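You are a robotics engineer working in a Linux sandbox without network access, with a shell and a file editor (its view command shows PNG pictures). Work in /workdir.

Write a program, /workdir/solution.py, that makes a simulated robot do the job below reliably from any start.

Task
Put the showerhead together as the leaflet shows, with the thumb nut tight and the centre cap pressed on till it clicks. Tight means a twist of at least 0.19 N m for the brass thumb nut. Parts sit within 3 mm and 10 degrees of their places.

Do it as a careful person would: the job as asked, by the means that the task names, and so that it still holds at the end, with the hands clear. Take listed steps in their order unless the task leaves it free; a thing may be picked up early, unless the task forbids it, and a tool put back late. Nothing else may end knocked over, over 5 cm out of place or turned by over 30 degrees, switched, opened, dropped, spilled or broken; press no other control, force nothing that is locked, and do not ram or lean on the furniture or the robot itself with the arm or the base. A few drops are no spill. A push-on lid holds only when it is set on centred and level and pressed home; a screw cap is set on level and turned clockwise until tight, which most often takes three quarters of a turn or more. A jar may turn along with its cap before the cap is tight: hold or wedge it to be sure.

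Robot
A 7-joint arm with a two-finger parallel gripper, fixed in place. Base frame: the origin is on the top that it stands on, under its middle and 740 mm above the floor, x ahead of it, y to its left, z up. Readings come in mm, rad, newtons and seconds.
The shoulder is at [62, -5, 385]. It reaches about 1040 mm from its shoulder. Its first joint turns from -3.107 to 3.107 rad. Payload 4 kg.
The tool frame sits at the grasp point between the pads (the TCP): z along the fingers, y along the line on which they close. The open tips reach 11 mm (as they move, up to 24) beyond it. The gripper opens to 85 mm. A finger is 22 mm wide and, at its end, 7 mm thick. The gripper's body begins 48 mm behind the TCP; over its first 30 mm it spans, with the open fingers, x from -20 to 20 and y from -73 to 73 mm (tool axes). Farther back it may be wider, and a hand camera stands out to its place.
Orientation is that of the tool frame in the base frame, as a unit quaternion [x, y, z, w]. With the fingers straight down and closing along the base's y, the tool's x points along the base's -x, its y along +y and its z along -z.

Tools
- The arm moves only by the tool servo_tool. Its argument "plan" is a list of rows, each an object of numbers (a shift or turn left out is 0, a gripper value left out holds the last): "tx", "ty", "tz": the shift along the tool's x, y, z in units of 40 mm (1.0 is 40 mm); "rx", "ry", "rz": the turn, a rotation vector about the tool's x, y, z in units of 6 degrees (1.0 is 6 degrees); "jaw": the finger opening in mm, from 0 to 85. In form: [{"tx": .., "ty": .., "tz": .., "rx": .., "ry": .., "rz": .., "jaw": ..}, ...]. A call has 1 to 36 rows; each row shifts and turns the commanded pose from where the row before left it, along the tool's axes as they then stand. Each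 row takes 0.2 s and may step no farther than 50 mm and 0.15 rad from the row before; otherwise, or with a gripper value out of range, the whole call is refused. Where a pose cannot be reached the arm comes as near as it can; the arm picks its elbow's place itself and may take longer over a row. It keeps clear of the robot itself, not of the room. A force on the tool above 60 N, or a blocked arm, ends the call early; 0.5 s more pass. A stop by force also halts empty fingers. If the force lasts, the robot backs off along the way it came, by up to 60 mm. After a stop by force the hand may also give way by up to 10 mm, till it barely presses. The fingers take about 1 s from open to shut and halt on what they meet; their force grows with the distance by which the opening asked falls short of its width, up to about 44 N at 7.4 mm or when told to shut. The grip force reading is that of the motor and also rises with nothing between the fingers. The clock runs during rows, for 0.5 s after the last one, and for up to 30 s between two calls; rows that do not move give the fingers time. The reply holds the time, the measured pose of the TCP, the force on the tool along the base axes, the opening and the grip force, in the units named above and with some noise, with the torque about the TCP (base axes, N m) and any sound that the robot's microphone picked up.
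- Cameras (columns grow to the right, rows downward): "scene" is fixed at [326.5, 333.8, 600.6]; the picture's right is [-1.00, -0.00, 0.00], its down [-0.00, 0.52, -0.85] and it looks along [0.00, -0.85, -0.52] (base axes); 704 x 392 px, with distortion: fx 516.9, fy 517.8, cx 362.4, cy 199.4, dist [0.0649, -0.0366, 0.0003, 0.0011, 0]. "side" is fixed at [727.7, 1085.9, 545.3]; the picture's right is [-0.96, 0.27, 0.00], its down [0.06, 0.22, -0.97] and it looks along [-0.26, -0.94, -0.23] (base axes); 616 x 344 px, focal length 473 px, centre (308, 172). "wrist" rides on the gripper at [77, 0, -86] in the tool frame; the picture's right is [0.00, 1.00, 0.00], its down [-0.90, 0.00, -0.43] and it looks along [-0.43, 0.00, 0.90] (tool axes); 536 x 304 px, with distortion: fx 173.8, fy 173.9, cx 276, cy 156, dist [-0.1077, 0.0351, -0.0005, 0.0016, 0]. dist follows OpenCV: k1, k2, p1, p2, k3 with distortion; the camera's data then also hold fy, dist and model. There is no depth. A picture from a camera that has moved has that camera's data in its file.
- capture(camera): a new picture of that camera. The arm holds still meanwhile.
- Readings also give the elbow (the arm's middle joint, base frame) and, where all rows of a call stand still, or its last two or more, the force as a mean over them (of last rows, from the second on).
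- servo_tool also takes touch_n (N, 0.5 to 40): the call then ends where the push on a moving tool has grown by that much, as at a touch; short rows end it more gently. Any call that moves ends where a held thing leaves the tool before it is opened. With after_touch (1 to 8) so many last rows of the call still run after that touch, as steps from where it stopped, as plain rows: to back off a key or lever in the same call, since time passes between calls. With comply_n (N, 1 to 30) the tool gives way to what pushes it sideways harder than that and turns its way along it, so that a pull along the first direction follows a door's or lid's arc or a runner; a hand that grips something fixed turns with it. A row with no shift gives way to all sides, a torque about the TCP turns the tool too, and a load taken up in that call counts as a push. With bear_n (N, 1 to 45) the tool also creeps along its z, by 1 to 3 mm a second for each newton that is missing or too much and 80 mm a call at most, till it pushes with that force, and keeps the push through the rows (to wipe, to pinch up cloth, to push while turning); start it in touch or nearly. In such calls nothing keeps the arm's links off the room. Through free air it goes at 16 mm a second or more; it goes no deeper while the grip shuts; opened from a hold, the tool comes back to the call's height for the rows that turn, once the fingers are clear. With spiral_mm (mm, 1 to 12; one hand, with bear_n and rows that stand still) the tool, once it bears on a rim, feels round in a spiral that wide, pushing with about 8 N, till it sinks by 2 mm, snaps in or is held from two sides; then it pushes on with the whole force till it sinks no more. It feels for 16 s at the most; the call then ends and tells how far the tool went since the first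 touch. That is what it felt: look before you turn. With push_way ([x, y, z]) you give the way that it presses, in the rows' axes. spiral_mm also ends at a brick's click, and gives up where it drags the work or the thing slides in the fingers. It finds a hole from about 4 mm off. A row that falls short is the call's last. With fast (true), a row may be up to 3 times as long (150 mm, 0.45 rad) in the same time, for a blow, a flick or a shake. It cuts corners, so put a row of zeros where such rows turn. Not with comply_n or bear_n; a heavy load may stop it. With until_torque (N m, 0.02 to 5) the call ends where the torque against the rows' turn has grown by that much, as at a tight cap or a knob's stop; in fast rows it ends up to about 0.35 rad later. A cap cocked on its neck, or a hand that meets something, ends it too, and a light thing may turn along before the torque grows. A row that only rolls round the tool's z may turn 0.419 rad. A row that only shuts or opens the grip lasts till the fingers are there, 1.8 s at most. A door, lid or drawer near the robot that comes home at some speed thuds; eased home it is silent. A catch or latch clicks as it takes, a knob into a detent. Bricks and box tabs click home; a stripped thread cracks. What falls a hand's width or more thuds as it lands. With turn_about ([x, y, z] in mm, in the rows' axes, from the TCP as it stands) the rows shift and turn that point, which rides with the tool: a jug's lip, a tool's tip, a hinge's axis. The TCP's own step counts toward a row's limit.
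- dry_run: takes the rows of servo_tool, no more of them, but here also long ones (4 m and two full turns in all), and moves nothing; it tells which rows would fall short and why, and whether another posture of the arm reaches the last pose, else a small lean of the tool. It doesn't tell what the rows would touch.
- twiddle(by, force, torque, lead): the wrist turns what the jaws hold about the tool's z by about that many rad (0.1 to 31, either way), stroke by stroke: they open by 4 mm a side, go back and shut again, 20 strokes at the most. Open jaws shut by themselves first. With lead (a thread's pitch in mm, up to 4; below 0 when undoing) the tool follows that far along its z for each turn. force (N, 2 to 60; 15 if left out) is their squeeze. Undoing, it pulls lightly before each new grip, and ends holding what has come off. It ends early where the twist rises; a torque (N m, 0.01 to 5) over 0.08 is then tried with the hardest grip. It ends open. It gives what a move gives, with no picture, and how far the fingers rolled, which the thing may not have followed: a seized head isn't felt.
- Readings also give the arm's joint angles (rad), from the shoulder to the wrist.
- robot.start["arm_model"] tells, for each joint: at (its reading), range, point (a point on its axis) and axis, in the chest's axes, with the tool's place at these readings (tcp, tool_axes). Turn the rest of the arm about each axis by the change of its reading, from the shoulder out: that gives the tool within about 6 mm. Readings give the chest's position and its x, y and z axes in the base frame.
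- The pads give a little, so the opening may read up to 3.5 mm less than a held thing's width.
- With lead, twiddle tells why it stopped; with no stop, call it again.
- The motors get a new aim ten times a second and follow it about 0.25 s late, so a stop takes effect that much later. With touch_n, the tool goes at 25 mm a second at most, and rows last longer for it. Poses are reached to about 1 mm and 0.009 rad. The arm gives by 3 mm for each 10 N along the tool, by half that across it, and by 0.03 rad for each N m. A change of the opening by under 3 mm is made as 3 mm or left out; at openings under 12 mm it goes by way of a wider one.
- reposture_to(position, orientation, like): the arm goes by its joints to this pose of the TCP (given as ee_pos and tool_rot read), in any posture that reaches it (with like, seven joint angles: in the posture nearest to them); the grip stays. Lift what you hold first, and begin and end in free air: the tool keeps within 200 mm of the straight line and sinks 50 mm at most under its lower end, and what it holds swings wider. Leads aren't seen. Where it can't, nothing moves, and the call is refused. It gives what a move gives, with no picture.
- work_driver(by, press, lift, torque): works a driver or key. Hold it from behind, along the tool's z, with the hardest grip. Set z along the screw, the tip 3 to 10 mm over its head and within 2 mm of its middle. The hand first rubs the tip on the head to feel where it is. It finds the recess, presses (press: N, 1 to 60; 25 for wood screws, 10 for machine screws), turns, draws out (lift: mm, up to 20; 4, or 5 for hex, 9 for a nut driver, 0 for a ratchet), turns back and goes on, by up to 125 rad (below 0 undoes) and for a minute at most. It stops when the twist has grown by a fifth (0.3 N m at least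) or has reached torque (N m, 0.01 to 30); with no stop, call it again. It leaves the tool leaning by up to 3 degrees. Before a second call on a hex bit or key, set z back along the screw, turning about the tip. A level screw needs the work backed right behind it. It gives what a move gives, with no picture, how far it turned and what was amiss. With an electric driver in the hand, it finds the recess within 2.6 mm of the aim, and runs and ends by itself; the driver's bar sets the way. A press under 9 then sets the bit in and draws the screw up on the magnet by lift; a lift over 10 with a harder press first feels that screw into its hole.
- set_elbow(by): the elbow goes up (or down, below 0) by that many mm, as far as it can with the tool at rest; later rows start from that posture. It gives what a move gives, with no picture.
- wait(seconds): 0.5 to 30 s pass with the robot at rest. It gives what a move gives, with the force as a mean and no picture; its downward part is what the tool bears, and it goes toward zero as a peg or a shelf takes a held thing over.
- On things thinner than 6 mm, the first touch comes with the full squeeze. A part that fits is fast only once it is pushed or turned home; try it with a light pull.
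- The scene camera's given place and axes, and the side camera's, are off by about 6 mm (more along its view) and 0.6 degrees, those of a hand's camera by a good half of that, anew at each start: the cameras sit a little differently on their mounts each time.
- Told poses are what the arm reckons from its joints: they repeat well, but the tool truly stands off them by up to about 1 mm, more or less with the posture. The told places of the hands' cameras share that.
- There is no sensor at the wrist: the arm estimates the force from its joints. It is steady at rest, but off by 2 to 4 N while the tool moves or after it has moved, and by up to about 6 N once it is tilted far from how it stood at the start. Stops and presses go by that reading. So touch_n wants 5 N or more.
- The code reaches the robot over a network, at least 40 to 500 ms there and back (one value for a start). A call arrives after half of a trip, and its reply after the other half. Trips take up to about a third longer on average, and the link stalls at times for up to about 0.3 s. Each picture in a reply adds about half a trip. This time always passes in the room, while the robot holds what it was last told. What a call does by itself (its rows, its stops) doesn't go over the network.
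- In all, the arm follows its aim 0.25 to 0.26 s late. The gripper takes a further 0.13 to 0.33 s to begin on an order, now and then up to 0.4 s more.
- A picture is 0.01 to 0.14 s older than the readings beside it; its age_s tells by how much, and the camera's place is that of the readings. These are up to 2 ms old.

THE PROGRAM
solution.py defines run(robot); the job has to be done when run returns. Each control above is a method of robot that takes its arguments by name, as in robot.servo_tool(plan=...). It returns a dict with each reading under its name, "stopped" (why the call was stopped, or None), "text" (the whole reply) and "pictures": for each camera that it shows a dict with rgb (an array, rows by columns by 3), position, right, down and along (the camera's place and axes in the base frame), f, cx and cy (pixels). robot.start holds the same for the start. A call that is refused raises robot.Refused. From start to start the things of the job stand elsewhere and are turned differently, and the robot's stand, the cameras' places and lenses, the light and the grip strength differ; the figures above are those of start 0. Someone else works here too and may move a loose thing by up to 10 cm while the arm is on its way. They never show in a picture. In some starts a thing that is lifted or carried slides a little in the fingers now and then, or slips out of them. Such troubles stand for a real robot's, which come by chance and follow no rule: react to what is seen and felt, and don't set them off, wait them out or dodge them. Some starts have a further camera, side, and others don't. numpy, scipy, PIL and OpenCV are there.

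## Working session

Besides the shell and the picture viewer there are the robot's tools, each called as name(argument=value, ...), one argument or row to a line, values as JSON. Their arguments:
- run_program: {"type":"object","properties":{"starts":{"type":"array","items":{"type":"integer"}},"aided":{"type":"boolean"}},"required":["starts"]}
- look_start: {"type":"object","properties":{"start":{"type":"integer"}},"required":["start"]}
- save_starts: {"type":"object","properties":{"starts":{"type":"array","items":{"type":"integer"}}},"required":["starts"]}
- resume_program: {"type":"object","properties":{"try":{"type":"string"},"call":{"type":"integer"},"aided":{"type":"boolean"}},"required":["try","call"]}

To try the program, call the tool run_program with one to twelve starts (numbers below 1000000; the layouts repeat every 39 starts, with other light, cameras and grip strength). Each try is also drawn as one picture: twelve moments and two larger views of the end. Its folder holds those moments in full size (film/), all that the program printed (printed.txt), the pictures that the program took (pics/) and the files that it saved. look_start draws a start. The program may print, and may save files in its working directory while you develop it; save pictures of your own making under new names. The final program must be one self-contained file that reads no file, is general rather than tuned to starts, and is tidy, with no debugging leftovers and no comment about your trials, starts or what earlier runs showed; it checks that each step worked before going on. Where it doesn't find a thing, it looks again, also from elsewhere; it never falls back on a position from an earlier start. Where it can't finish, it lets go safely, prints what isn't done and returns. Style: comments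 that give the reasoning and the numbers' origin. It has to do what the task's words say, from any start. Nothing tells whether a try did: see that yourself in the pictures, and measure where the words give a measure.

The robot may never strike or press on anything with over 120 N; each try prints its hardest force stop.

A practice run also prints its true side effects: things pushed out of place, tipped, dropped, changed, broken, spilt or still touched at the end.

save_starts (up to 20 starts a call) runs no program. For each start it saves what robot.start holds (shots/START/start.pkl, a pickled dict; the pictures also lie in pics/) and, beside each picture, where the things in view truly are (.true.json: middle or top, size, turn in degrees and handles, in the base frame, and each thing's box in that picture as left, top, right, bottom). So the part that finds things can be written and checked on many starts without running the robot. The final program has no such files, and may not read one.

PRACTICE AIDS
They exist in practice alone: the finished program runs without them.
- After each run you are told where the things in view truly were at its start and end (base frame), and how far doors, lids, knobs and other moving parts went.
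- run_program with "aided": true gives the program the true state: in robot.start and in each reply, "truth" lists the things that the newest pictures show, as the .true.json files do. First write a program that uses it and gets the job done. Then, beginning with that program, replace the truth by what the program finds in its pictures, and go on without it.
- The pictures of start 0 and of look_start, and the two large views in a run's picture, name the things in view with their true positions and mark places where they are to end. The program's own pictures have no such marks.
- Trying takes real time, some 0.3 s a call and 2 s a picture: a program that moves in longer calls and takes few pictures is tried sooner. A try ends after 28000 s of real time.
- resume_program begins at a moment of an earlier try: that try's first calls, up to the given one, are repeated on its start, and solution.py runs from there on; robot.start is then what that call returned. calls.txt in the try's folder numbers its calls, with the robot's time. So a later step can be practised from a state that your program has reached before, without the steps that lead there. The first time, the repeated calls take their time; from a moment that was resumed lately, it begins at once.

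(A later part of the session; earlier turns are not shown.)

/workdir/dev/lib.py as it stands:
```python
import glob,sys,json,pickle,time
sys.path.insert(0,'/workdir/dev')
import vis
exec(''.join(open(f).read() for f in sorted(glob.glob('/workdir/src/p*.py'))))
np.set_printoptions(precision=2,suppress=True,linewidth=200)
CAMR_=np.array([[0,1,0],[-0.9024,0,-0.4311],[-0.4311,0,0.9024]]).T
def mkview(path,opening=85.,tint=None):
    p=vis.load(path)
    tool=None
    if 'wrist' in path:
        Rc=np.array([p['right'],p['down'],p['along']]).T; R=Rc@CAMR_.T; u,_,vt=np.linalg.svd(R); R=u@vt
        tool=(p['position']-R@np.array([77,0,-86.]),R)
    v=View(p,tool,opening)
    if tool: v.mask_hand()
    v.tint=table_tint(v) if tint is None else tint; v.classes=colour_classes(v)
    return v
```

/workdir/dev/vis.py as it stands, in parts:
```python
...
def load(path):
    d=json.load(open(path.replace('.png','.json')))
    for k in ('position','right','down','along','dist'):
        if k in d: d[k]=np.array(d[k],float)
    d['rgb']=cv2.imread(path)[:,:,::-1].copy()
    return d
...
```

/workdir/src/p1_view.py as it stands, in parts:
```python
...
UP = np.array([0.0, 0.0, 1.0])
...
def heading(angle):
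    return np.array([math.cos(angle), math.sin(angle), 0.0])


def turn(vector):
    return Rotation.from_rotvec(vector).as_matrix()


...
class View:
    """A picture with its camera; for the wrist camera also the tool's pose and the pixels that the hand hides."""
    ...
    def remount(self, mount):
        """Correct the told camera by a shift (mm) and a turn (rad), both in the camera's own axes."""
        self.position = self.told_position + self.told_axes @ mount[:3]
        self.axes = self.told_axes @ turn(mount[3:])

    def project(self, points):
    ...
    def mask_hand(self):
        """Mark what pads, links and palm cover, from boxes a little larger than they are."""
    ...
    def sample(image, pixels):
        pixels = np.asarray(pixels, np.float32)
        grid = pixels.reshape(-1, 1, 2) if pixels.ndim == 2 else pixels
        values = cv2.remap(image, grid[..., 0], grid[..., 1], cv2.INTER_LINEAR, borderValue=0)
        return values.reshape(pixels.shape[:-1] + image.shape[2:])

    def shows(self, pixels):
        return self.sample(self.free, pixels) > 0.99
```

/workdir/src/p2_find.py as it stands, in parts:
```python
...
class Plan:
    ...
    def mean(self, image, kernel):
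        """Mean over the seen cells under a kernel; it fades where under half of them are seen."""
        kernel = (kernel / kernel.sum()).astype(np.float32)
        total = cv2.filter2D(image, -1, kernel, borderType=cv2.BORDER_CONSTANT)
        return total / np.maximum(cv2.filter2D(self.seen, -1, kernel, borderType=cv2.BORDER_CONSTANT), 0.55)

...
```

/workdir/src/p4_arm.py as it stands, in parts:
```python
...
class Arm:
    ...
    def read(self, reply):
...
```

run_program(
  starts=[4,0,9,12,13,35],
)

```text
start 4: the program ran to its end; ended at 51 s after 36 calls; force stops 0; side effects: none; picture: runs/006_start4/film.png
truly, at the start (base frame, mm): green flow limiter middle [293.0, -359.0, 10.0], turned -73.0 degrees; black seal middle [358.0, -602.0, 20.0], turned 120.0 degrees; orange rotor middle [489.0, -548.0, 5.0], turned 133.0 degrees; white spray chamber middle [388.0, -352.0, 11.0], turned 114.0 degrees; blue nozzle mat middle [397.0, -669.0, 25.0], turned 140.0 degrees; chrome face plate middle [436.0, -737.0, 22.0], turned 105.0 degrees; brass thumb nut middle [208.0, -365.0, 5.0], turned 54.0 degrees; white centre cap middle [114.0, -313.0, 7.0], turned 27.0 degrees; leaflet middle [35.0, -691.0, 133.0], turned 131.0 degrees
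truly, at the end (base frame, mm): green flow limiter middle [293.0, -359.0, 10.0], turned -73.0 degrees; black seal middle [358.0, -602.0, 20.0], turned 120.0 degrees; orange rotor middle [489.0, -548.0, 5.0], turned 133.0 degrees; white spray chamber middle [388.0, -352.0, 11.0], turned 114.0 degrees; blue nozzle mat middle [397.0, -669.0, 25.0], turned 140.0 degrees; chrome face plate middle [436.0, -737.0, 22.0], turned 105.0 degrees; brass thumb nut middle [208.0, -365.0, 5.0], turned 54.0 degrees; white centre cap middle [114.0, -313.0, 7.0], turned 27.0 degrees; leaflet middle [35.0, -691.0, 133.0], turned 131.0 degrees; oak peg board middle [397.0, -669.0, 13.0], turned 120.0 degrees
 0.456, -0.433, 1.569, 0.208, 1.164, -0.185]
body t 10.8 p [ 285.5 -388.2  200. ] e [-0.52  0.39  0.  ] F [ 1.8 -1.2 -0.5] Tz 0.05 w 85.3 g 0.0 
[-1.293, 0.621, -0.37, 1.782, 0.305, 0.796, -0.271]
body t 12.4 p [ 295.  -402.9  129.4] e [ 0.37  0.36 -0.6 ] F [0.6 0.9 0.4] Tz 0.2 w 85.3 g 0.1 
[-1.257, 0.777, -0.328, 1.77, 0.382, 0.661, -0.332]
body t 16.1 p [ 376.7 -424.3  129.9] e [-0.04  0.33 -0.1 ] F [-0.2  1.2  0.2] Tz 0.13 w 85.3 g 0.1 
[-0.871, 0.836, 0.106, 1.546, -0.12, 0.766, -1.585]
body t 17.6 p [ 324.8 -454.8  129.6] e [-0.2  0.2 -0.4] F [ 3.8 -0.8 -0.2] Tz 0.13 w 85.3 g 0.1 
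[-0.986, 0.831, 0.103, 1.559, -0.117, 0.757, -1.468]
body t 21.4 p [ 324.2 -455.4  130.2] e [-0.8 -0.4  0.2] F [ 2.1 -0.6 -1.8] Tz 0.14 w 85.3 g 0.1 
[-1.234, 0.86, -0.316, 1.55, 0.342, 0.782, -0.267]
body t 25.1 p [ 324.1 -454.7  130. ] e [-0.9  0.3  0. ] F [ 2.1  0.  -0.4] Tz 0.07 w 85.3 g 0.1 
[-1.433, 0.96, -0.689, 1.539, 0.721, 0.908, 1.025]
body t 26.7 p [ 272.5 -484.8  129.6] e [-0.76  0.57 -0.4 ] F [ 2.1  1.  -0.8] Tz 0.01 w 85.3 g 0.0 
[-1.553, 0.974, -0.709, 1.525, 0.735, 0.923, 1.131]
body t 30.4 p [ 318.9 -446.6  135.1] e [-1.04 -0.22  0.1 ] F [ 0.1 -1.4  0.7] Tz 0.14 w 85.3 g 0.1 
[-1.049, 0.695, 0.007, 2.068, 0.216, -0.059, -0.215]
body t 33.0 p [ 329.4 -463.5  125.2] e [-0.66  0.12  0.2 ] F [-1.3  0.7 -0.9] Tz 0.06 w 85.3 g 0.2 
[-1.101, 1.026, -0.117, 1.161, 0.103, 1.22, -0.065]
flow limiter t 35.1 p [ 252.5 -295.   120.4] e [-0.41  0.52  0.4 ] F [ 2.7 -1.3 -0.3] Tz 0.01 w 85.3 g 0.1 
[-1.056, 0.628, -0.082, 2.169, 0.148, 0.347, -0.148]
seal t 37.8 p [ 325.  -533.7  119.6] e [-0.68 -0.13 -0.4 ] F [ 1.1  0.1 -1. ] Tz 0.2 w 85.3 g 0.1 
[-1.162, 0.979, -0.098, 1.251, 0.099, 0.92, -0.066]
rotor t 39.8 p [ 442.6 -489.   119.5] e [ 0.03  0.34 -0.5 ] F [ 2.3 -1.5 -1.4] Tz 0.08 w 85.3 g 0.0 
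[-0.963, 1.033, -0.12, 1.127, 0.122, 0.991, -0.077]
spray chamber t 42.2 p [ 338.  -298.6  120.4] e [0.43 0.   0.4 ] F [ 2.5 -1.2 -0.4] Tz 0.04 w 85.3 g 0.1 
[-0.916, 0.691, -0.131, 1.991, 0.185, 0.463, -0.175]
nozzle mat t 45.1 p [ 362.8 -603.6  119.3] e [-0.16  0.08 -0.7 ] F [ 1.1 -0.6  0.9] Tz 0.15 w 85.3 g 0.2 
[-1.138, 1.173, -0.094, 0.792, 0.094, 1.187, -0.042]
face plate t 46.8 p [ 417.9 -704.   120.1] e [-0.14  0.22  0.1 ] F [ 2.2 -1.   0. ] Tz 0.02 w 85.3 g 0.0 
[-1.127, 1.222, -0.082, 0.735, 0.099, 0.845, -0.042]
thumb nut t 50.5 p [ 180.4 -293.2  121. ] e [-0.33  0.58  1.  ] F [ 0.9 -0.1  0.4] Tz 0.03 w 85.3 g 0.1 
[-1.222, 0.595, -0.049, 2.285, 0.108, 0.264, -0.105]

start 0: the program ran to its end; ended at 38 s after 32 calls; force stops 0; side effects: none; picture: runs/006_start0/film.png
truly, at the start (base frame, mm): green flow limiter middle [392.0, -426.0, 10.0], turned 19.0 degrees; black seal middle [331.0, -507.0, 20.0], turned 113.0 degrees; orange rotor middle [294.0, -393.0, 5.0], turned -46.0 degrees; white spray chamber middle [74.0, -309.0, 11.0], turned 171.0 degrees; blue nozzle mat middle [362.0, -579.0, 25.0], turned 133.0 degrees; chrome face plate middle [392.0, -651.0, 22.0], turned 98.0 degrees; brass thumb nut middle [200.0, -216.0, 5.0], turned -126.0 degrees; white centre cap middle [202.0, -302.0, 7.0], turned -97.0 degrees
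truly, at the end (base frame, mm): green flow limiter middle [392.0, -426.0, 10.0], turned 19.0 degrees; black seal middle [331.0, -507.0, 20.0], turned 113.0 degrees; orange rotor middle [294.0, -393.0, 5.0], turned -46.0 degrees; white spray chamber middle [74.0, -309.0, 11.0], turned 171.0 degrees; blue nozzle mat middle [362.0, -579.0, 25.0], turned 133.0 degrees; chrome face plate middle [392.0, -651.0, 22.0], turned 98.0 degrees; brass thumb nut middle [200.0, -216.0, 5.0], turned -126.0 degrees; white centre cap middle [202.0, -302.0, 7.0], turned -97.0 degrees; oak peg board middle [362.0, -579.0, 13.0], turned 113.0 degrees; leaflet middle [-8.0, -686.0, 133.0], turned 119.0 degrees
[ 205. -425.   12.] 3.3161256313323975
survey t 7.7 p [ 184.2 -357.4  329.8] e [-0.44 -0.1  -0.2 ] F [ 2.   1.4 -0.6] Tz -0.06 w 85.3 g 0.1 
[-0.66, 0.29, 0.74, 1.85, -0.216, 1.087, 0.248]
body t 9.8 p [ 179.1 -351.6  199.2] e [-0.54  0.7  -0.8 ] F [0.  0.8 1.3] Tz 0.0 w 85.3 g 0.0 
[-0.803, 0.503, 0.604, 2.068, -0.436, 0.696, 0.452]
body t 11.0 p [ 185.7 -367.7  130. ] e [0.46 0.65 0.  ] F [ 0.6  0.7 -0.2] Tz -0.08 w 85.3 g 0.0 
[-0.902, 0.677, 0.48, 2.059, -0.586, 0.541, 0.571]
body t 14.3 p [ 262.1 -405.4  130.3] e [ 0.45 -0.16  0.3 ] F [-0.8  0.7  0.1] Tz -0.04 w 85.3 g 0.1 
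[-0.546, 0.894, 0.901, 1.854, -0.915, 0.874, -0.899]
body t 15.6 p [ 204.9 -425.1  130.6] e [-0.1 -0.1  0.6] F [ 1.   0.8 -0.6] Tz -0.05 w 85.3 g 0.1 
[-0.686, 0.881, 0.887, 1.866, -0.908, 0.86, -0.761]
body t 18.9 p [ 204.8 -424.6  130.1] e [-0.2  0.4  0.1] F [ 1.   1.5 -0.6] Tz -0.18 w 85.3 g 0.1 
[-0.901, 0.763, 0.522, 1.861, -0.586, 0.675, 0.539]
body t 22.2 p [ 204.9 -425.   130.2] e [-0.1  0.   0.2] F [-0.1  1.2 -0.2] Tz -0.1 w 85.3 g 0.0 
[-1.183, 0.714, 0.089, 1.852, -0.101, 0.578, 1.667]
body t 23.4 p [ 148.4 -445.   129.9] e [ 0.05 -0.24 -0.1 ] F [ 0.8  1.8 -0.3] Tz -0.1 w 85.3 g 0.0 
[-1.321, 0.719, 0.084, 1.834, -0.099, 0.588, 1.801]
body t 26.9 p [ 201.3 -415.2  135.4] e [-0.41  0.36  0.4 ] F [ 0.3  0.6 -1.8] Tz -0.16 w 85.3 g 0.1 
[-1.672, 0.731, -0.585, 2.304, -0.944, -0.44, 1.042]
body t 30.1 p [ 207.9 -434.1  124.8] e [-0.39  0.34 -0.2 ] F [0.4 1.2 0.4] Tz -0.18 w 85.3 g 0.0 
[-0.81, 0.998, 0.784, 1.534, -0.648, 1.173, 0.532]
flow limiter t 31.6 p [ 346.9 -385.3  120.4] e [0.32 0.39 0.4 ] F [ 0.3  1.2 -0.1] Tz -0.06 w 85.3 g 0.1 
[-0.508, 0.871, 0.684, 1.752, -0.742, 0.799, 0.632]
seal t 33.0 p [ 297.5 -459.3  120. ] e [ 0.34 -0.21  0.  ] F [0.7 1.6 0. ] Tz -0.21 w 85.3 g 0.1 
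[-0.684, 0.934, 0.71, 1.609, -0.744, 0.89, 0.592]
rotor t 34.7 p [ 254.4 -343.   120.3] e [-0.12  0.02  0.3 ] F [ 0.4  1.1 -0.4] Tz -0.16 w 85.3 g 0.1 
[-0.609, 0.75, 0.654, 2.056, -0.819, 0.613, 0.782]
nozzle mat t 36.6 p [ 327.7 -534.1  120. ] e [-0.25 -0.41  0.  ] F [ 0.9  1.3 -0.7] Tz -0.29 w 85.3 g 0.0 
[-0.761, 1.072, 0.738, 1.262, -0.735, 1.084, 0.473]
face plate t 37.9 p [ 358.5 -610.9  119.7] e [-0.18 -0.07 -0.3 ] F [ 0.1  2.6 -0.2] Tz -0.18 w 85.3 g 0.2 
[-0.894, 1.239, 0.733, 0.789, -0.717, 1.304, 0.298]

start 9: the program ran to its end; ended at 37 s after 32 calls; force stops 0; side effects: none; picture: runs/006_start9/film.png
truly, at the start (base frame, mm): green flow limiter middle [204.0, -230.0, 10.0], turned -110.0 degrees; black seal middle [370.0, -511.0, 20.0], turned 157.0 degrees; orange rotor middle [191.0, -482.0, 5.0], turned 76.0 degrees; white spray chamber middle [108.0, -176.0, 11.0], turned 10.0 degrees; blue nozzle mat middle [441.0, -542.0, 25.0], turned 177.0 degrees; chrome face plate middle [513.0, -572.0, 22.0], turned 142.0 degrees; brass thumb nut middle [90.0, -305.0, 5.0], turned 159.0 degrees; white centre cap middle [309.0, -248.0, 7.0], turned -152.0 degrees; oak peg board middle [441.0, -542.0, 13.0], turned 157.0 degrees; leaflet middle [-21.0, -572.0, 133.0], turned 147.0 degrees
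truly, at the end (base frame, mm): green flow limiter middle [204.0, -230.0, 10.0], turned -110.0 degrees; black seal middle [370.0, -511.0, 20.0], turned 157.0 degrees; orange rotor middle [191.0, -482.0, 5.0], turned 76.0 degrees; white spray chamber middle [108.0, -176.0, 11.0], turned 10.0 degrees; blue nozzle mat middle [441.0, -542.0, 25.0], turned 177.0 degrees; chrome face plate middle [513.0, -572.0, 22.0], turned 142.0 degrees; brass thumb nut middle [90.0, -305.0, 5.0], turned 159.0 degrees; white centre cap middle [309.0, -248.0, 7.0], turned -152.0 degrees; oak peg board middle [441.0, -542.0, 13.0], turned 157.0 degrees
[ 290. -355.   12.] 3.3161256313323975
survey t 7.7 p [ 257.2 -292.   330. ] e [ 0.33 -0.79  0.  ] F [ 0.5  0.1 -1.9] Tz -0.02 w 85.2 g 0.0 
[-1.196, 0.204, -0.253, 1.901, 0.056, 1.042, -0.054]
body t 9.6 p [ 246.6 -291.4  199.6] e [-0.27 -0.19 -0.4 ] F [ 1.3  0.3 -0.3] Tz 0.02 w 85.2 g 0.1 
[-1.178, 0.431, -0.22, 2.124, 0.154, 0.604, -0.127]
body t 10.6 p [ 256.3 -305.4  129.8] e [-0.1  -0.11 -0.2 ] F [ 0.9  0.9 -0.7] Tz -0.06 w 85.2 g 0.1 
[-1.108, 0.621, -0.143, 2.126, 0.208, 0.41, -0.175]
body t 13.9 p [ 339.2 -321.4  129.7] e [-0.51 -0.   -0.3 ] F [ 1.4  0.  -0.2] Tz -0.13 w 85.2 g 0.2 
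[-0.665, 0.696, 0.283, 1.934, -0.351, 0.56, -1.365]
body t 14.9 p [ 289.7 -355.1  130.1] e [-0.3 -0.1  0.1] F [ 1.2  0.3 -0.3] Tz 0.03 w 85.2 g 0.0 
[-0.819, 0.689, 0.269, 1.943, -0.34, 0.553, -1.225]
body t 18.2 p [ 290.  -355.5  130.1] e [ 0.  -0.5  0.1] F [1.4 0.1 0.1] Tz -0.08 w 85.2 g 0.1 
[-1.094, 0.691, -0.138, 1.927, 0.176, 0.536, -0.141]
body t 21.5 p [ 290.2 -355.7  130.1] e [ 0.2 -0.7  0.1] F [ 1.5  0.  -0.6] Tz -0.1 w 85.2 g 0.0 
[-1.37, 0.771, -0.555, 1.916, 0.661, 0.646, 0.991]
body t 22.6 p [ 240.3 -388.8  129.5] e [ 0.01 -0.2  -0.5 ] F [ 1.8  0.5 -0.8] Tz -0.03 w 85.2 g 0.1 
[-1.529, 0.791, -0.588, 1.897, 0.688, 0.668, 1.114]
body t 25.8 p [ 283.8 -346.   135.3] e [-0.6   0.72  0.3 ] F [ 0.1  0.9 -0.4] Tz -0.2 w 85.2 g 0.0 
[-1.072, 0.621, -0.082, 2.402, -0.101, -0.319, 0.14]
body t 27.8 p [ 295.7 -363.9  126. ] e [ 0.1  -0.62  1.  ] F [ 2.  -0.4  0.3] Tz -0.05 w 85.2 g 0.1 
[-0.927, 0.836, 0.11, 1.613, -0.084, 0.958, 0.093]
seal t 29.1 p [ 336.7 -449.6  120. ] e [-0.39 -0.14  0.  ] F [ 1.4  1.8 -1.5] Tz -0.1 w 85.2 g 0.0 
[-0.955, 0.855, 0.11, 1.548, -0.12, 0.752, 0.099]
rotor t 30.8 p [ 178.3 -410.4  120.3] e [-0.35  0.62  0.3 ] F [ 1.4 -0.1 -1.3] Tz -0.13 w 85.2 g 0.0 
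[-1.203, 0.709, 0.136, 1.93, -0.185, 0.515, 0.176]
nozzle mat t 32.6 p [ 402.9 -482.4  119.2] e [ 0.02 -0.15 -0.8 ] F [ 1.5 -0.4 -1.2] Tz 0.0 w 85.2 g 0.0 
[-0.894, 0.969, 0.117, 1.269, -0.115, 0.916, 0.079]
face plate t 33.8 p [ 469.  -514.8  119.4] e [-0.56 -0.05 -0.6 ] F [1.5 1.  0.4] Tz -0.1 w 85.2 g 0.1 
[-0.859, 1.11, 0.113, 0.934, -0.113, 1.103, 0.059]
centre cap t 36.5 p [ 257.7 -198.2  120.4] e [-0.35 -0.15  0.4 ] F [1.1 0.3 0.4] Tz -0.01 w 85.2 g 0.0 
[-0.768, 0.565, 0.033, 2.405, -0.112, 0.169, 0.122]

start 12: the program ran to its end; ended at 47 s after 38 calls; force stops 0; side effects: none; picture: runs/006_start12/film.png
truly, at the start (base frame, mm): green flow limiter middle [458.0, -166.0, 10.0], turned -135.0 degrees; black seal middle [698.0, -200.0, 20.0], turned 152.0 degrees; orange rotor middle [669.0, -87.0, 5.0], turned -75.0 degrees; white spray chamber middle [590.0, -324.0, 11.0], turned -167.0 degrees; blue nozzle mat middle [767.0, -236.0, 25.0], turned 172.0 degrees; chrome face plate middle [836.0, -272.0, 22.0], turned 137.0 degrees; brass thumb nut middle [275.0, -405.0, 5.0], turned 37.0 degrees; white centre cap middle [391.0, -374.0, 7.0], turned 18.0 degrees; oak peg board middle [767.0, -236.0, 13.0], turned 152.0 degrees; leaflet middle [627.0, -545.0, 133.0], turned 178.0 degrees
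truly, at the end (base frame, mm): green flow limiter middle [458.0, -166.0, 10.0], turned -135.0 degrees; black seal middle [698.0, -200.0, 20.0], turned 152.0 degrees; orange rotor middle [669.0, -87.0, 5.0], turned -75.0 degrees; white spray chamber middle [590.0, -324.0, 11.0], turned -167.0 degrees; blue nozzle mat middle [767.0, -236.0, 25.0], turned 172.0 degrees; chrome face plate middle [836.0, -272.0, 22.0], turned 137.0 degrees; brass thumb nut middle [275.0, -405.0, 5.0], turned 37.0 degrees; white centre cap middle [391.0, -374.0, 7.0], turned 18.0 degrees; leaflet middle [627.0, -545.0, 133.0], turned 178.0 degrees; kitchen roll middle [0.0, -610.0, 115.0], turned 180.0 degrees
.11, 1.777, -0.082, 0.778, 0.065]
body t 12.3 p [ 500.1 -172.8  129.3] e [ 0.65 -0.47 -0.7 ] F [-2.  -1.4  0.7] Tz -0.11 w 85.2 g 0.0 
[-0.312, 0.75, 0.096, 1.759, -0.103, 0.639, 0.079]
body t 15.6 p [ 577.5 -140.2  129.5] e [-0.17 -0.75 -0.5 ] F [-1.6 -0.7  0.1] Tz -0.15 w 85.2 g 0.1 
[0.035, 0.894, 0.525, 1.532, -0.539, 0.86, -1.274]
body t 16.7 p [ 554.8 -194.9  129.1] e [-0.2  0.1 -0.9] F [-0.8 -0.6 -0.4] Tz -0.18 w 85.2 g 0.1 
[-0.082, 0.885, 0.511, 1.55, -0.534, 0.846, -1.157]
body t 20.0 p [ 555.  -195.4  129.7] e [ 0.  -0.4 -0.3] F [-0.6 -0.5 -0.1] Tz -0.09 w 85.2 g 0.0 
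[-0.311, 0.84, 0.11, 1.536, -0.112, 0.771, 0.077]
body t 23.3 p [ 555.2 -195.5  129.7] e [ 0.2 -0.5 -0.3] F [-1.1 -0.6  0.5] Tz -0.16 w 85.2 g 0.1 
[-0.555, 0.871, -0.307, 1.522, 0.33, 0.799, 1.307]
body t 24.4 p [ 532.  -251.1  129.2] e [-0.33 -0.55 -0.8 ] F [-0.5 -0.1  0. ] Tz -0.24 w 85.2 g 0.1 
[-0.675, 0.878, -0.316, 1.513, 0.337, 0.805, 1.414]
body t 27.6 p [ 545.4 -191.6  135. ] e [-0.34 -0.38  0.  ] F [-0.1 -1.  -1.2] Tz -0.22 w 85.2 g 0.0 
[-0.386, 0.702, -0.016, 2.049, -0.374, -0.047, 0.358]
body t 29.7 p [ 563.4 -198.9  124.7] e [-0.86 -0.12 -0.3 ] F [-1.3 -0.5  1.3] Tz -0.2 w 85.2 g 0.1 
[-0.332, 1.033, 0.103, 1.136, -0.089, 1.241, 0.051]
flow limiter t 32.2 p [ 382.3 -140.5  118.9] e [ 0.46 -1.1  -1.1 ] F [-0.8 -0.5 -0.2] Tz -0.21 w 85.2 g 0.1 
[-0.365, 0.627, 0.066, 2.18, -0.11, 0.337, 0.112]
seal t 34.5 p [ 622.  -179.4  119.2] e [ 0.36 -0.29 -0.8 ] F [-1.4 -0.3 -0.1] Tz -0.22 w 85.2 g 0.0 
[-0.269, 0.96, 0.082, 1.29, -0.087, 0.895, 0.061]
rotor t 35.8 p [589.  -78.7 119.9] e [ 0.16 -0.03 -0.1 ] F [-0.2 -1.9 -0.6] Tz -0.12 w 85.2 g 0.2 
[-0.122, 0.86, 0.049, 1.529, -0.054, 0.752, 0.044]
spray chamber t 38.4 p [ 515.5 -291.3  119.7] e [ 0.37 -0.28 -0.3 ] F [-1.2 -0.1  0.2] Tz -0.06 w 85.2 g 0.1 
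[-0.501, 0.873, 0.122, 1.503, -0.134, 0.777, 0.108]
nozzle mat t 40.9 p [ 692.  -216.6  119.8] e [-0.11 -1.41 -0.2 ] F [-1.7  0.7 -0.5] Tz -0.08 w 85.2 g 0.1 
[-0.298, 1.136, 0.094, 0.869, -0.094, 1.138, 0.049]
face plate t 42.1 p [ 773.7 -256.6  119.4] e [-1.43 -2.02 -0.6 ] F [-2.4  0.2 -1. ] Tz -0.1 w 85.2 g 0.1 
[-0.323, 1.274, 0.101, 0.565, -0.106, 1.134, 0.037]
thumb nut t 45.7 p [ 237.3 -343.   119.9] e [ 0.23 -1.36 -0.1 ] F [-0.3 -0.6 -2. ] Tz -0.36 w 85.2 g 0.0 
[-1.007, 0.66, 0.134, 2.072, -0.222, 0.417, 0.222]
centre cap t 47.0 p [ 333.1 -324.5  119.8] e [ 0.23 -0.87 -0.2 ] F [-3.1 -0.6 -0.5] Tz -0.12 w 85.2 g 0.1 
[-0.784, 0.707, 0.129, 1.936, -0.168, 0.511, 0.159]

start 13: the program ran to its end; ended at 57 s after 38 calls; force stops 0; side effects: none; picture: runs/006_start13/film.png
truly, at the start (base frame, mm): green flow limiter middle [737.0, 129.0, 10.0], turned -39.0 degrees; black seal middle [383.0, 323.0, 20.0], turned -14.0 degrees; orange rotor middle [457.0, 229.0, 5.0], turned -60.0 degrees; white spray chamber middle [823.0, 408.0, 11.0], turned -22.0 degrees; blue nozzle mat middle [307.0, 342.0, 25.0], turned 6.0 degrees; chrome face plate middle [231.0, 361.0, 22.0], turned -29.0 degrees; brass thumb nut middle [566.0, 393.0, 5.0], turned -119.0 degrees; white centre cap middle [666.0, 168.0, 7.0], turned 131.0 degrees
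truly, at the end (base frame, mm): green flow limiter middle [737.0, 129.0, 10.0], turned -39.0 degrees; black seal middle [383.0, 323.0, 20.0], turned -14.0 degrees; orange rotor middle [457.0, 229.0, 5.0], turned -60.0 degrees; white spray chamber middle [823.0, 408.0, 11.0], turned -22.0 degrees; blue nozzle mat middle [307.0, 342.0, 25.0], turned 6.0 degrees; chrome face plate middle [231.0, 361.0, 22.0], turned -29.0 degrees; brass thumb nut middle [566.0, 393.0, 5.0], turned -119.0 degrees; white centre cap middle [666.0, 168.0, 7.0], turned 131.0 degrees; oak peg board middle [307.0, 342.0, 13.0], turned -14.0 degrees; leaflet middle [486.0, 557.0, 133.0], turned -3.0 degrees
0.5 0. ] Tz -0.04 w 85.2 g 0.1 
[-2.265, -0.74, -2.443, 1.655, -0.555, 0.96, 0.443]
body t 14.5 p [500.8 235.4 129.2] e [ 0.63 -0.23 -0.8 ] F [0.  0.9 0.2] Tz -0.12 w 85.2 g 0.2 
[-2.332, -0.873, -2.532, 1.642, -0.632, 0.836, 0.489]
body t 18.1 p [531.  315.3 129.9] e [ 0.37  0.47 -0.1 ] F [ 0.3  0.5 -1.1] Tz -0.18 w 85.2 g 0.1 
[-2.128, -1.096, -2.185, 1.367, -0.918, 1.147, -1.096]
body t 19.5 p [554.8 260.3 129.6] e [-0.2  0.3 -0.4] F [0.3 0.9 0. ] Tz -0.24 w 85.2 g 0.0 
[-2.231, -1.079, -2.199, 1.401, -0.913, 1.124, -0.976]
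body t 23.1 p [555.2 260.1 130. ] e [0.2 0.1 0. ] F [0.9 0.8 0.1] Tz -0.1 w 85.2 g 0.0 
[-2.361, -0.976, -2.496, 1.4, -0.641, 0.984, 0.428]
body t 26.8 p [555.8 259.8 129.9] e [ 0.8 -0.2 -0.1] F [0.4 0.7 0.5] Tz -0.03 w 85.2 g 0.0 
[-2.433, -0.937, -2.644, 1.41, -0.504, 0.922, 1.916]
body t 28.2 p [579.2 205.2 129.8] e [-0.17  0.03 -0.2 ] F [0.  1.5 1.2] Tz -0.07 w 85.2 g 0.2 
[-2.513, -0.946, -2.592, 1.414, -0.557, 0.939, 2.059]
body t 31.8 p [546.2 255.8 134.9] e [ 0.34 -0.14 -0.1 ] F [ 0.4 -1.3  2.4] Tz -0.01 w 85.2 g 0.0 
[-2.313, -0.799, -2.583, 1.946, -1.545, 0.351, 1.37]
body t 34.5 p [564.  263.5 124.4] e [-0.14 -0.56 -0.6 ] F [ 1.   1.3 -0.1] Tz -0.07 w 85.2 g 0.0 
[-2.407, -1.208, -2.327, 0.967, -0.709, 1.485, 0.349]
flow limiter t 36.6 p [658.7 101.7 119.4] e [-0.39 -0.37 -0.6 ] F [1.3 0.7 1. ] Tz -0.09 w 85.2 g 0.1 
[-2.637, -1.14, -2.281, 1.182, -0.843, 1.173, 0.525]
seal t 40.1 p [333.6 252.7 120.2] e [ 0.15 -0.04  0.2 ] F [0.7 0.6 0.2] Tz -0.13 w 85.2 g 0.1 
[-1.953, -0.761, -2.419, 2.087, -0.874, 0.632, 0.897]
rotor t 42.5 p [391.7 178.7 119.8] e [-0.48  0.16 -0.2 ] F [ 1.2  2.3 -1. ] Tz 0.05 w 85.2 g 0.1 
[-2.182, -0.784, -2.374, 2.079, -0.925, 0.667, 0.942]
spray chamber t 45.9 p [784.2 367.8 118.9] e [-0.02 -0.24 -1.1 ] F [0.  0.7 0.1] Tz 0.0 w 85.2 g 0.1 
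[-2.536, -1.365, -2.32, 0.534, -0.913, 1.075, 0.286]
nozzle mat t 49.8 p [267.  265.3 119.8] e [-0.47  0.88 -0.2 ] F [1.6 2.3 0.5] Tz -0.18 w 85.2 g 0.0 
[-1.813, -0.705, -2.466, 2.213, -0.925, 0.527, 0.976]
face plate t 51.4 p [201.7 278.9 119.7] e [-0.77 -0.03 -0.3 ] F [2.4 1.1 0.4] Tz -0.16 w 85.2 g 0.1 
[-1.679, -0.661, -2.545, 2.286, -0.92, 0.449, 0.995]
thumb nut t 54.0 p [512.9 324.7 119.2] e [ 0.43 -0.37 -0.8 ] F [0.  0.3 1. ] Tz -0.02 w 85.2 g 0.0 
[-2.155, -1.037, -2.354, 1.408, -0.791, 1.031, 0.586]
centre cap t 56.2 p [589.6 135.9 119.2] e [-0.81  0.01 -0.8 ] F [1.  1.2 1.6] Tz -0.02 w 85.2 g 0.2 
[-2.487, -1.044, -2.285, 1.457, -0.862, 1.044, 0.653]

start 35: the program ran to its end; ended at 57 s after 38 calls; force stops 0; side effects: none; picture: runs/006_start35/film.png
truly, at the start (base frame, mm): green flow limiter middle [167.0, -416.0, 10.0], turned -63.0 degrees; black seal middle [310.0, -660.0, 20.0], turned 114.0 degrees; orange rotor middle [374.0, -441.0, 5.0], turned 133.0 degrees; white spray chamber middle [-4.0, -455.0, 11.0], turned 25.0 degrees; blue nozzle mat middle [342.0, -731.0, 25.0], turned 134.0 degrees; chrome face plate middle [373.0, -803.0, 22.0], turned 99.0 degrees; brass thumb nut middle [82.0, -429.0, 5.0], turned 81.0 degrees; white centre cap middle [27.0, -388.0, 7.0], turned -155.0 degrees
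truly, at the end (base frame, mm): green flow limiter middle [167.0, -416.0, 10.0], turned -63.0 degrees; black seal middle [310.0, -660.0, 20.0], turned 114.0 degrees; orange rotor middle [374.0, -441.0, 5.0], turned 133.0 degrees; white spray chamber middle [-4.0, -455.0, 11.0], turned 25.0 degrees; blue nozzle mat middle [342.0, -731.0, 25.0], turned 134.0 degrees; chrome face plate middle [373.0, -803.0, 22.0], turned 99.0 degrees; brass thumb nut middle [82.0, -429.0, 5.0], turned 81.0 degrees; white centre cap middle [27.0, -388.0, 7.0], turned -155.0 degrees
-1.192, 0.614, 0.251, 1.744, -0.199, 0.806, 0.23]
body t 12.5 p [ 163.8 -472.4  130. ] e [-0.37 -0.27  0.  ] F [-0.1 -0.7  1.7] Tz -0.01 w 85.2 g 0.1 
[-1.216, 0.768, 0.218, 1.726, -0.241, 0.672, 0.258]
body t 16.2 p [ 237.8 -513.8  129.9] e [-0.07  0.37 -0.1 ] F [ 0.3 -0.1  0.5] Tz 0.08 w 85.2 g 0.2 
[-0.881, 0.934, 0.642, 1.504, -0.649, 0.923, -1.148]
body t 17.8 p [ 179.4 -529.9  130.4] e [-0.6  0.1  0.4] F [-0.2 -0.1  0.8] Tz 0.16 w 85.2 g 0.0 
[-1.0, 0.929, 0.632, 1.508, -0.644, 0.918, -1.035]
body t 21.6 p [ 179.2 -530.7  130. ] e [-0.8 -0.7  0. ] F [0.3 0.5 0.3] Tz 0.0 w 85.2 g 0.1 
[-1.213, 0.866, 0.241, 1.491, -0.253, 0.817, 0.243]
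body t 25.4 p [ 178.4 -530.5  129.9] e [-1.6 -0.5 -0.1] F [-0.3 -0.9  1.2] Tz 0.23 w 85.2 g 0.0 
[-1.452, 0.871, -0.169, 1.482, 0.178, 0.801, 1.484]
body t 27.0 p [ 122.2 -545.8  130.2] e [0.07 0.03 0.2 ] F [ 1.1 -0.1  1.4] Tz 0.16 w 85.2 g 0.0 
[-1.564, 0.881, -0.18, 1.457, 0.185, 0.819, 1.587]
body t 30.9 p [ 177.1 -520.2  135.7] e [-0.26  0.15  0.7 ] F [ 1.1 -1.8  0. ] Tz -0.17 w 85.2 g 0.0 
[-1.412, 0.714, -0.063, 2.011, -0.559, -0.023, 0.623]
body t 33.5 p [ 181.9 -539.2  124.5] e [-0.74  0.45 -0.5 ] F [ 0.8 -0.1 -0.1] Tz 0.14 w 85.2 g 0.2 
[-1.279, 1.061, 0.148, 1.073, -0.115, 1.279, 0.108]
flow limiter t 35.7 p [ 163.2 -340.7  120.2] e [0.41 0.57 0.2 ] F [ 0.  -1.2  1.2] Tz 0.05 w 85.2 g 0.2 
[-1.21, 0.627, 0.094, 2.168, -0.159, 0.351, 0.155]
seal t 38.6 p [ 302.1 -586.4  119.4] e [-0.92 -0.03 -0.6 ] F [ 0.1 -1.1  0.8] Tz 0.01 w 85.2 g 0.1 
[-1.119, 1.056, 0.14, 1.063, -0.136, 1.033, 0.075]
rotor t 40.9 p [ 345.1 -376.7  120.6] e [-0.81 -0.5   0.6 ] F [ 1.3 -1.4  0.7] Tz 0.14 w 85.2 g 0.0 
[-0.874, 0.766, 0.077, 1.766, -0.094, 0.611, 0.084]
spray chamber t 44.0 p [  17.9 -378.   120.4] e [-0.51  0.46  0.4 ] F [ 2.  -1.1 -0.4] Tz 0.09 w 85.2 g 0.2 
[-1.571, 0.656, 0.162, 2.084, -0.251, 0.421, 0.25]
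nozzle mat t 47.6 p [ 332.1 -656.7  119.8] e [-0.84 -0.3  -0.2 ] F [ 0.4 -1.1  0.4] Tz 0.15 w 85.2 g 0.0 
[-1.152, 1.293, 0.138, 0.503, -0.138, 1.353, 0.04]
face plate t 50.3 p [ 377.8 -758.2  118.9] e [-0.57 -0.29 -1.1 ] F [ 0.2 -0.8  1.4] Tz 0.17 w 85.2 g 0.0 
[-1.148, 1.339, 0.138, 0.459, -0.154, 0.997, 0.038]
thumb nut t 54.9 p [  97.1 -353.5  119.7] e [ 0.11 -0.08 -0.3 ] F [ 0.7 -0.9  0. ] Tz 0.09 w 85.2 g 0.0 
[-1.386, 0.63, 0.112, 2.166, -0.183, 0.354, 0.185]
centre cap t 56.7 p [  50.3 -310.5  119.9] e [ 0.32  0.04 -0.1 ] F [ 0.1 -0.6  1.5] Tz 0.08 w 85.2 g 0.1 
[-1.543, 0.59, 0.091, 2.309, -0.223, 0.25, 0.227]
```

```bash
cd /workdir; cat > src/p3_fit.py <<'EOF'


# An outline in a thing's own frame: points, the way along it, the way out of the thing, and a mix of red, green and
# blue that is higher inside than outside.
Outline = namedtuple("Outline", "points along outward mix")
LIGHT = np.array([1.0, 1.0, 1.0]) / 3
YELLOW = np.array([0.5, 0.5, -1.0])


def circle(centre, radius, mix, count=48, hole=False):
    angles = (np.arange(count) + 0.5) * 2 * math.pi / count
    out = np.stack([np.cos(angles), np.sin(angles), np.zeros(count)], -1)
    return Outline(np.asarray(centre, float) + radius * out, np.cross(UP, out), -out if hole else out, mix)


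def line(start, end, outward, mix, count):
    start, end = np.asarray(start, float), np.asarray(end, float)
    along = (end - start) / np.linalg.norm(end - start)
    return Outline(np.linspace(start, end, count), np.tile(along, (count, 1)), np.tile(outward, (count, 1)), mix)


def only(outline, keep):
    return Outline(outline.points[keep], outline.along[keep], outline.outward[keep], outline.mix)


def flanks(radius, low, high, eye, mix, count):
    """The two lines at which an upright cylinder on the axis is seen edge-on."""
    distance = math.hypot(eye[0], eye[1])
    if distance < 3 * radius:
        return []
    ways = [heading(math.atan2(eye[1], eye[0]) + side * math.acos(radius / distance)) for side in (-1, 1)]
    return [line(radius * way + low * UP, radius * way + high * UP, way, mix, count) for way in ways]


def find_edges(view, outline, origin, axes, reach):
    """Search across the outline, up to reach pixels each way, for the steepest drop of its colour mix.

    Returns which points have one, the pixel found and the direction across the outline."""
    points = origin + outline.points @ axes.T
    pixels = view.project(points)
    along = view.project(points + 0.2 * outline.along @ axes.T) - pixels
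    across = along[:, ::-1] * [1, -1] / (np.linalg.norm(along, axis=1, keepdims=True) + 1e-9)
    out = view.project(points + 0.2 * outline.outward @ axes.T) - pixels
    across *= np.where((across * out).sum(1, keepdims=True) < 0, -1, 1)
    steps = np.arange(-reach - 2, reach + 2.01, 0.25)
    grid = pixels[:, None] + steps[None, :, None] * across[:, None]
    profile = view.sample(view.rgb, grid) @ outline.mix
    taps = np.arange(-8, 9) * 0.25
    slope = -taps * np.exp(-taps ** 2 / (2 * 0.7 ** 2))
    drop = cv2.filter2D(profile, -1, (slope / slope[:8].sum())[None])[:, 8:-8]
    peak = np.argmax(drop * (1 - 0.4 * (steps[8:-8] / reach) ** 2), axis=1)
    rows = np.arange(len(peak))
    # Climb from the weighted peak to the plain one, so that the weighting does not hold the outline back.
    for _ in range(3):
        near = np.clip(peak[:, None] + [-1, 0, 1], 0, drop.shape[1] - 1)
        peak = near[rows, np.argmax(drop[rows[:, None], near], axis=1)]
    inner = np.clip(peak, 1, drop.shape[1] - 2)
    before, top, after = (drop[rows, inner + k] for k in (-1, 0, 1))
    offset = steps[8 + inner] + 0.125 * (before - after) / np.minimum(before - 2 * top + after, -1e-6)
    found = pixels + offset[:, None] * across
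    # 3 grey levels is above the grain of the cameras.
    good = (peak == inner) & (top > 3) & (top > 0.25 * np.percentile(top, 75))
    visible = view.shows(pixels - 2 * across) & view.shows(pixels + 2 * across)
    return visible, visible & good & view.shows(found), found, across


Fit = namedtuple("Fit", "values share error")


def fit_outlines(views, outlines_for, place, start, spread, reaches):
    """Move a model until its outlines lie on the edges in the views.

    place(values) gives the model's origin and axes; outlines_for(eye) gives its outlines as seen from there.
    spread says how far each value may stray from its start. Returns the values, the share of the outlines' visible
    points that lie within 0.7 pixels of an edge, and their typical miss in pixels."""
    start, spread = np.array(start, float), np.array(spread, float)
    values, share, error = start.copy(), 0.0, 9.0
    for reach in reaches:
        origin, axes = place(values)
        matches, visible_count = [], 0
        for view in views:
            parts = []
            for outline in outlines_for((view.position - origin) @ axes):
                if len(outline.points):
                    visible, good, found, across = find_edges(view, outline, origin, axes, reach)
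                    visible_count += visible.sum()
                    parts.append((outline.points[good], found[good], across[good]))
            if parts:
                matches.append((view, *map(np.vstack, zip(*parts))))
        count = sum(len(match[1]) for match in matches)
        if count < 8:
            return Fit(values, 0.0, 9.0)

        def misses(scaled):
            origin, axes = place(start + scaled * spread)
            return np.concatenate([((view.project(origin + points @ axes.T) - found) * across).sum(1)
                                   for view, points, found, across in matches] + [0.3 * scaled])

        solution = least_squares(misses, (values - start) / spread, loss="cauchy", f_scale=max(0.3, reach / 5),
                                 max_nfev=25)
        values = start + solution.x * spread
        place(values)
        miss = np.abs(solution.fun[:count])
        share, error = float((miss < 0.7).sum() / visible_count), float(np.median(miss))
    return Fit(values, share, error)
EOF
cat > dev/ba.py <<'EOF'
exec(open('/workdir/dev/lib.py').read())
def loadlog(d):
    L=pickle.load(open(glob.glob(d+'/**/log.pkl',recursive=True)[0],'rb')); out=[]
    for t,dd in L['views']:
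        v=View.__new__(View); v.__dict__.update(dd); v.rgb=v.rgb.astype(np.float32); v.free=np.ones(v.rgb.shape[:2],np.float32)
        if v.tool: v.mask_hand()
        out.append((t,v))
    L['views']=out; return L
D0=dict(x0=-44,x1=190,hw=39,pt=6,sx0=-36,sx1=182,sy=31,sr=4,sz=7,hx=16,hr=6.75,hz=41,r1=7.75,r2=6.25,r3=3.25,tip=89,tr=3,br=24.5,bz=41,oy=0,pb=0)
def hidden(P,eye):
    s=np.linspace(0.01,0.6,60)[None,:,None]; Q=P[:,None]+s*(eye-P[:,None]); r=np.hypot(Q[...,0],Q[...,1]); z=Q[...,2]; x=Q[...,0]; y=np.abs(Q[...,1])
    m=((r<37)&(z<38)&(z>P[:,None,2]+1))|((r<27)&(z<43)&(z>P[:,None,2]+3))|((r<8.2)&(z<55))|((r<7)&(z<75))|((r<4.5)&(z<91))|((x>20)&(x<235)&(y<15)&(z<39)&(z>P[:,None,2]+1))|((x>125)&(x<165)&(y<23)&(z<43))
    return m.any(1)
def outl(eye,d):
    o=[]; x0,x1,hw=d['x0'],d['x1'],d['hw']
    for a,b,n,c in [((x0+3,hw),(x1-3,hw),(0,1,0),50),((x0+3,-hw),(x1-3,-hw),(0,-1,0),50),((x0,-hw+3),(x0,hw-3),(-1,0,0),20),((x1,-hw+3),(x1,hw-3),(1,0,0),14)]:
        n=np.array(n,float); z=d['pb'] if (eye[:2]-a)@n[:2]>0 else d['pt']
        o.append(('plate',line((a[0],a[1]+d['oy'],z),(b[0],b[1]+d['oy'],z),n,-LIGHT,c),True))
    for x in (d['sx0'],d['sx1']):
        for s in (-1,1): o.append(('screw',circle((x,s*d['sy']+d['oy'],d['sz']),d['sr'],LIGHT,12),True))
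    o.append(('hole',circle((d['hx'],0,d['hz']),d['hr'],-LIGHT,32),True))
    for r,lo,hi in ((d['r1'],43,51),(d['r2'],55,65),(d['r3'],76,87)):
        o+=[('post',x,False) for x in flanks(r,lo,hi,eye,YELLOW,8)]
    c=circle((0,0,d['tip']),d['tr'],YELLOW,24)
    if np.hypot(*eye[:2])>30: o.append(('tip',only(c,c.outward[:,:2]@eye[:2]<-0.3*np.hypot(*eye[:2])),False))
    return o
def vis_outl(eye,d): return [only(o,~hidden(o.points,eye)) if h else o for _,o,h in outl(eye,d)]
if __name__=='__main__':
    runs=[]
    for s in (4,0,9,12,13,35):
        L=loadlog(f'runs/006_start{s}'); V=[v for t,v in L['views'] if t in('body','survey')]
        def place(x,V=V):
            if len(x)>3:
                for v in V: v.remount(x[3:])
            return np.array([x[0],x[1],0]),turn(UP*x[2])
        f=fit_outlines(V[:1],lambda e:vis_outl(e,D0)[:4],place,[*L['B'][:2],L['by']],[30,30,.2],[10,6,3,2])
        f=fit_outlines(V,lambda e:vis_outl(e,D0),place,[*f.values,0,0,0,0,0,0],[10,10,.1,3,3,3,.01,.01,.01],[7,5,3,2,2])
        print(s,f.values[:6],np.degrees(f.values[6:]),f.share,f.error); runs.append([V,f.values])
    keys=list(D0); d=dict(D0)
    for it in range(2):
        M=[]
        for k,(V,x) in enumerate(runs):
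            o,A=np.array([x[0],x[1],0]),turn(UP*x[2])
            for v in V:
                v.remount(x[3:]); eye=(v.position-o)@A; sel=[];F=[];N=[];T=[]
                for n,ol,h in outl(eye,d):
                    _,g,f,a=find_edges(v,ol,o,A,2)
                    if h: g&=~hidden(ol.points,eye)
                    sel.append(g);F.append(f[g]);N.append(a[g]);T+=[n]*g.sum()
                M.append((k,v,eye,np.concatenate(sel),np.vstack(F),np.vstack(N),T))
        base=lambda eye,d:np.vstack([o.points for _,o,_ in outl(eye,d)])
        P0=[base(m[2],d) for m in M]; J=[np.stack([(base(m[2],{**d,k:d[k]+1e-3})-p)[m[3]]*1e3 for k in keys],-1) for m,p in zip(M,P0)]
        sp=np.array([10,10,.1,3,3,3,.01,.01,.01])
        def res(z):
            r=[]; dd=z[:len(keys)]; X=z[len(keys):].reshape(-1,9)*sp+np.array([x for _,x in runs])
            for m,p,j in zip(M,P0,J):
                k,v,eye,sel,F,N,T=m; x=X[k]; v.remount(x[3:])
                r.append(((v.project(np.array([x[0],x[1],0])+(p[sel]+j@dd)@turn(UP*x[2]).T)-F)*N).sum(1))
            return np.concatenate(r+[0.1*dd,30*dd[-1:],(0.3*X[:,3:]/sp[3:]).ravel()])
        sol=least_squares(res,np.zeros(len(keys)+9*len(runs)),loss='cauchy',f_scale=.3,max_nfev=15)
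        for i,k in enumerate(keys): d[k]+=sol.x[i]
        for k,r in enumerate(runs): r[1]=r[1]+sol.x[len(keys):].reshape(-1,9)[k]*sp
        print({k:round(float(v),2) for k,v in d.items()})
    T=np.array(sum([m[6] for m in M],[])); r=sol.fun[:len(T)]
    for n in set(T): print(n,(T==n).sum(),np.median(np.abs(r[T==n])).round(3),np.mean(np.abs(r[T==n])<0.7).round(2))
    for V,x in runs:
        print(x[:2],np.degrees(x[2]).round(2),x[3:6],np.degrees(x[6:]))
        o=[]
        for v in V:
            v.remount(x[3:]); f=fit_outlines([v],lambda e:vis_outl(e,d),lambda y:(np.array([y[0],y[1],y[3]]),turn(UP*y[2])),[*x[:3],0],[10,10,.1,10],[2,2]); o.append((f.values-[*x[:3],0])[[0,1,3]])
        print(np.array(o).T)
    pickle.dump([x for _,x in runs],open('dev/mounts.pkl','wb'))
EOF
time python3 dev/ba.py
```

```text
4 [ 318.69 -458.63    3.32    0.13   -2.55    1.03] [-0.06  0.27 -0.23] 0.7587103484139366 0.3667840566594007
0 [ 212.04 -423.54    3.32    0.43   -1.92    3.25] [0.08 0.43 0.1 ] 0.780564263322884 0.3535095737075136
9 [ 283.73 -355.16    3.32   -2.97   -0.69   -1.53] [-0.12  0.02 -0.35] 0.7536082474226804 0.3663919916979935
12 [ 549.84 -198.91    4.11   -0.53    2.57    1.85] [0.38 0.19 0.1 ] 0.7481481481481481 0.3862159385474566
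13 [550.68 250.35   0.96   4.29   1.99   7.98] [ 0.18 -0.12  0.1 ] 0.7729039422543031 0.39011517848205574
35 [ 176.06 -530.19    3.32    0.21   -0.62    5.96] [ 0.19  0.15 -0.22] 0.7433628318584071 0.3742646316075072
{'x0': -44.62, 'x1': 190.4, 'hw': 39.71, 'pt': 7.21, 'sx0': -35.96, 'sx1': 180.24, 'sy': 30.89, 'sr': 3.89, 'sz': 10.45, 'hx': 15.73, 'hr': 6.56, 'hz': 40.01, 'r1': 7.79, 'r2': 6.35, 'r3': 3.68, 'tip': 88.91, 'tr': 2.91, 'br': 24.5, 'bz': 41.0, 'oy': 0.03, 'pb': 1.04}
{'x0': -44.67, 'x1': 190.39, 'hw': 39.72, 'pt': 7.11, 'sx0': -35.98, 'sx1': 180.02, 'sy': 30.87, 'sr': 3.92, 'sz': 10.66, 'hx': 15.71, 'hr': 6.58, 'hz': 39.95, 'r1': 7.78, 'r2': 6.52, 'r3': 3.75, 'tip': 88.81, 'tr': 2.99, 'br': 24.5, 'bz': 41.0, 'oy': 0.02, 'pb': 1.05}
hole 1631 0.189 0.94
tip 251 0.217 0.98
plate 5811 0.13 0.99
post 1885 0.472 0.65
screw 1960 0.253 0.93
[ 318.3  -458.61] 190.18 [ 0.2  -2.58 -1.32] [-0.22  0.24 -0.26]
[[ 0.4   0.11 -0.13  0.02 -0.21 -0.17 -0.12  0.14  0.13  0.03]
 [ 0.25  0.15  0.14  0.02 -0.22 -0.23 -0.1  -0.06  0.14  0.07]
 [-0.31 -0.26  0.04 -0.29  0.02  0.27  0.13 -0.1   0.55 -0.35]]
[ 211.83 -423.48] 189.98 [ 0.86 -2.18  0.89] [-0.11  0.3   0.08]
[[ 0.12  0.16 -0.13 -0.17  0.02  0.02  0.02 -0.17  0.15  0.09]
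 [ 0.03  0.08 -0.05 -0.1   0.1  -0.11  0.11 -0.16 -0.14 -0.  ]
 [-0.68 -0.18 -0.04  0.03  0.15  0.43 -0.18 -0.05  0.18  0.18]]
[ 283.29 -355.19] 190.31 [-2.89 -1.05 -3.86] [-0.34 -0.01 -0.33]
[[-0.22  0.17  0.33  0.23 -0.6  -0.15 -0.1  -1.06  1.02 -0.2 ]
 [ 0.2  -0.   -0.37  0.09 -0.2   0.04 -0.16 -0.28  0.2   0.24]
 [-0.44 -0.17  0.23 -0.67  0.42  0.12 -0.12 -0.52  0.33  0.1 ]]
[ 549.55 -199.17] 235.18 [-0.25  2.31 -0.63] [0.16 0.1  0.13]
[[-0.01 -0.15  0.1   0.28 -0.3   0.26 -0.03 -0.14 -0.21 -0.02]
 [ 0.34 -0.34  0.33  0.17 -0.45  0.13  0.23 -0.77 -0.05 -0.27]
 [-0.13  0.22 -0.   -0.35  0.69  0.36 -0.55 -0.42  0.29  0.06]]
[550.72 250.55] 54.89 [4.17 1.79 5.36] [-0.05 -0.06  0.07]
[[-0.18  0.26 -0.07 -0.07 -0.    0.    0.06 -0.12 -0.05  0.07]
 [ 0.   -0.21  0.07 -0.19  0.26  0.01 -0.12  0.05 -0.25  0.03]
 [-1.47 -0.11  0.2  -0.45 -0.31  0.25 -0.25 -0.11 -0.53 -0.14]]
[ 175.74 -530.08] 190.15 [ 0.39 -0.57  3.58] [ 0.03  0.09 -0.27]
[[ 0.42 -0.03 -0.02 -0.03 -0.14  0.36  0.09 -0.22  0.09 -0.16]
 [ 0.13  0.19  0.05 -0.15  0.16 -0.33  0.11 -0.19 -0.13 -0.03]
 [ 0.47  0.13  0.2  -0.22  0.41  0.21  0.08 -0.03  0.6   0.12]]
real	0m16.497s
user	0m24.090s
sys	0m0.167s
```

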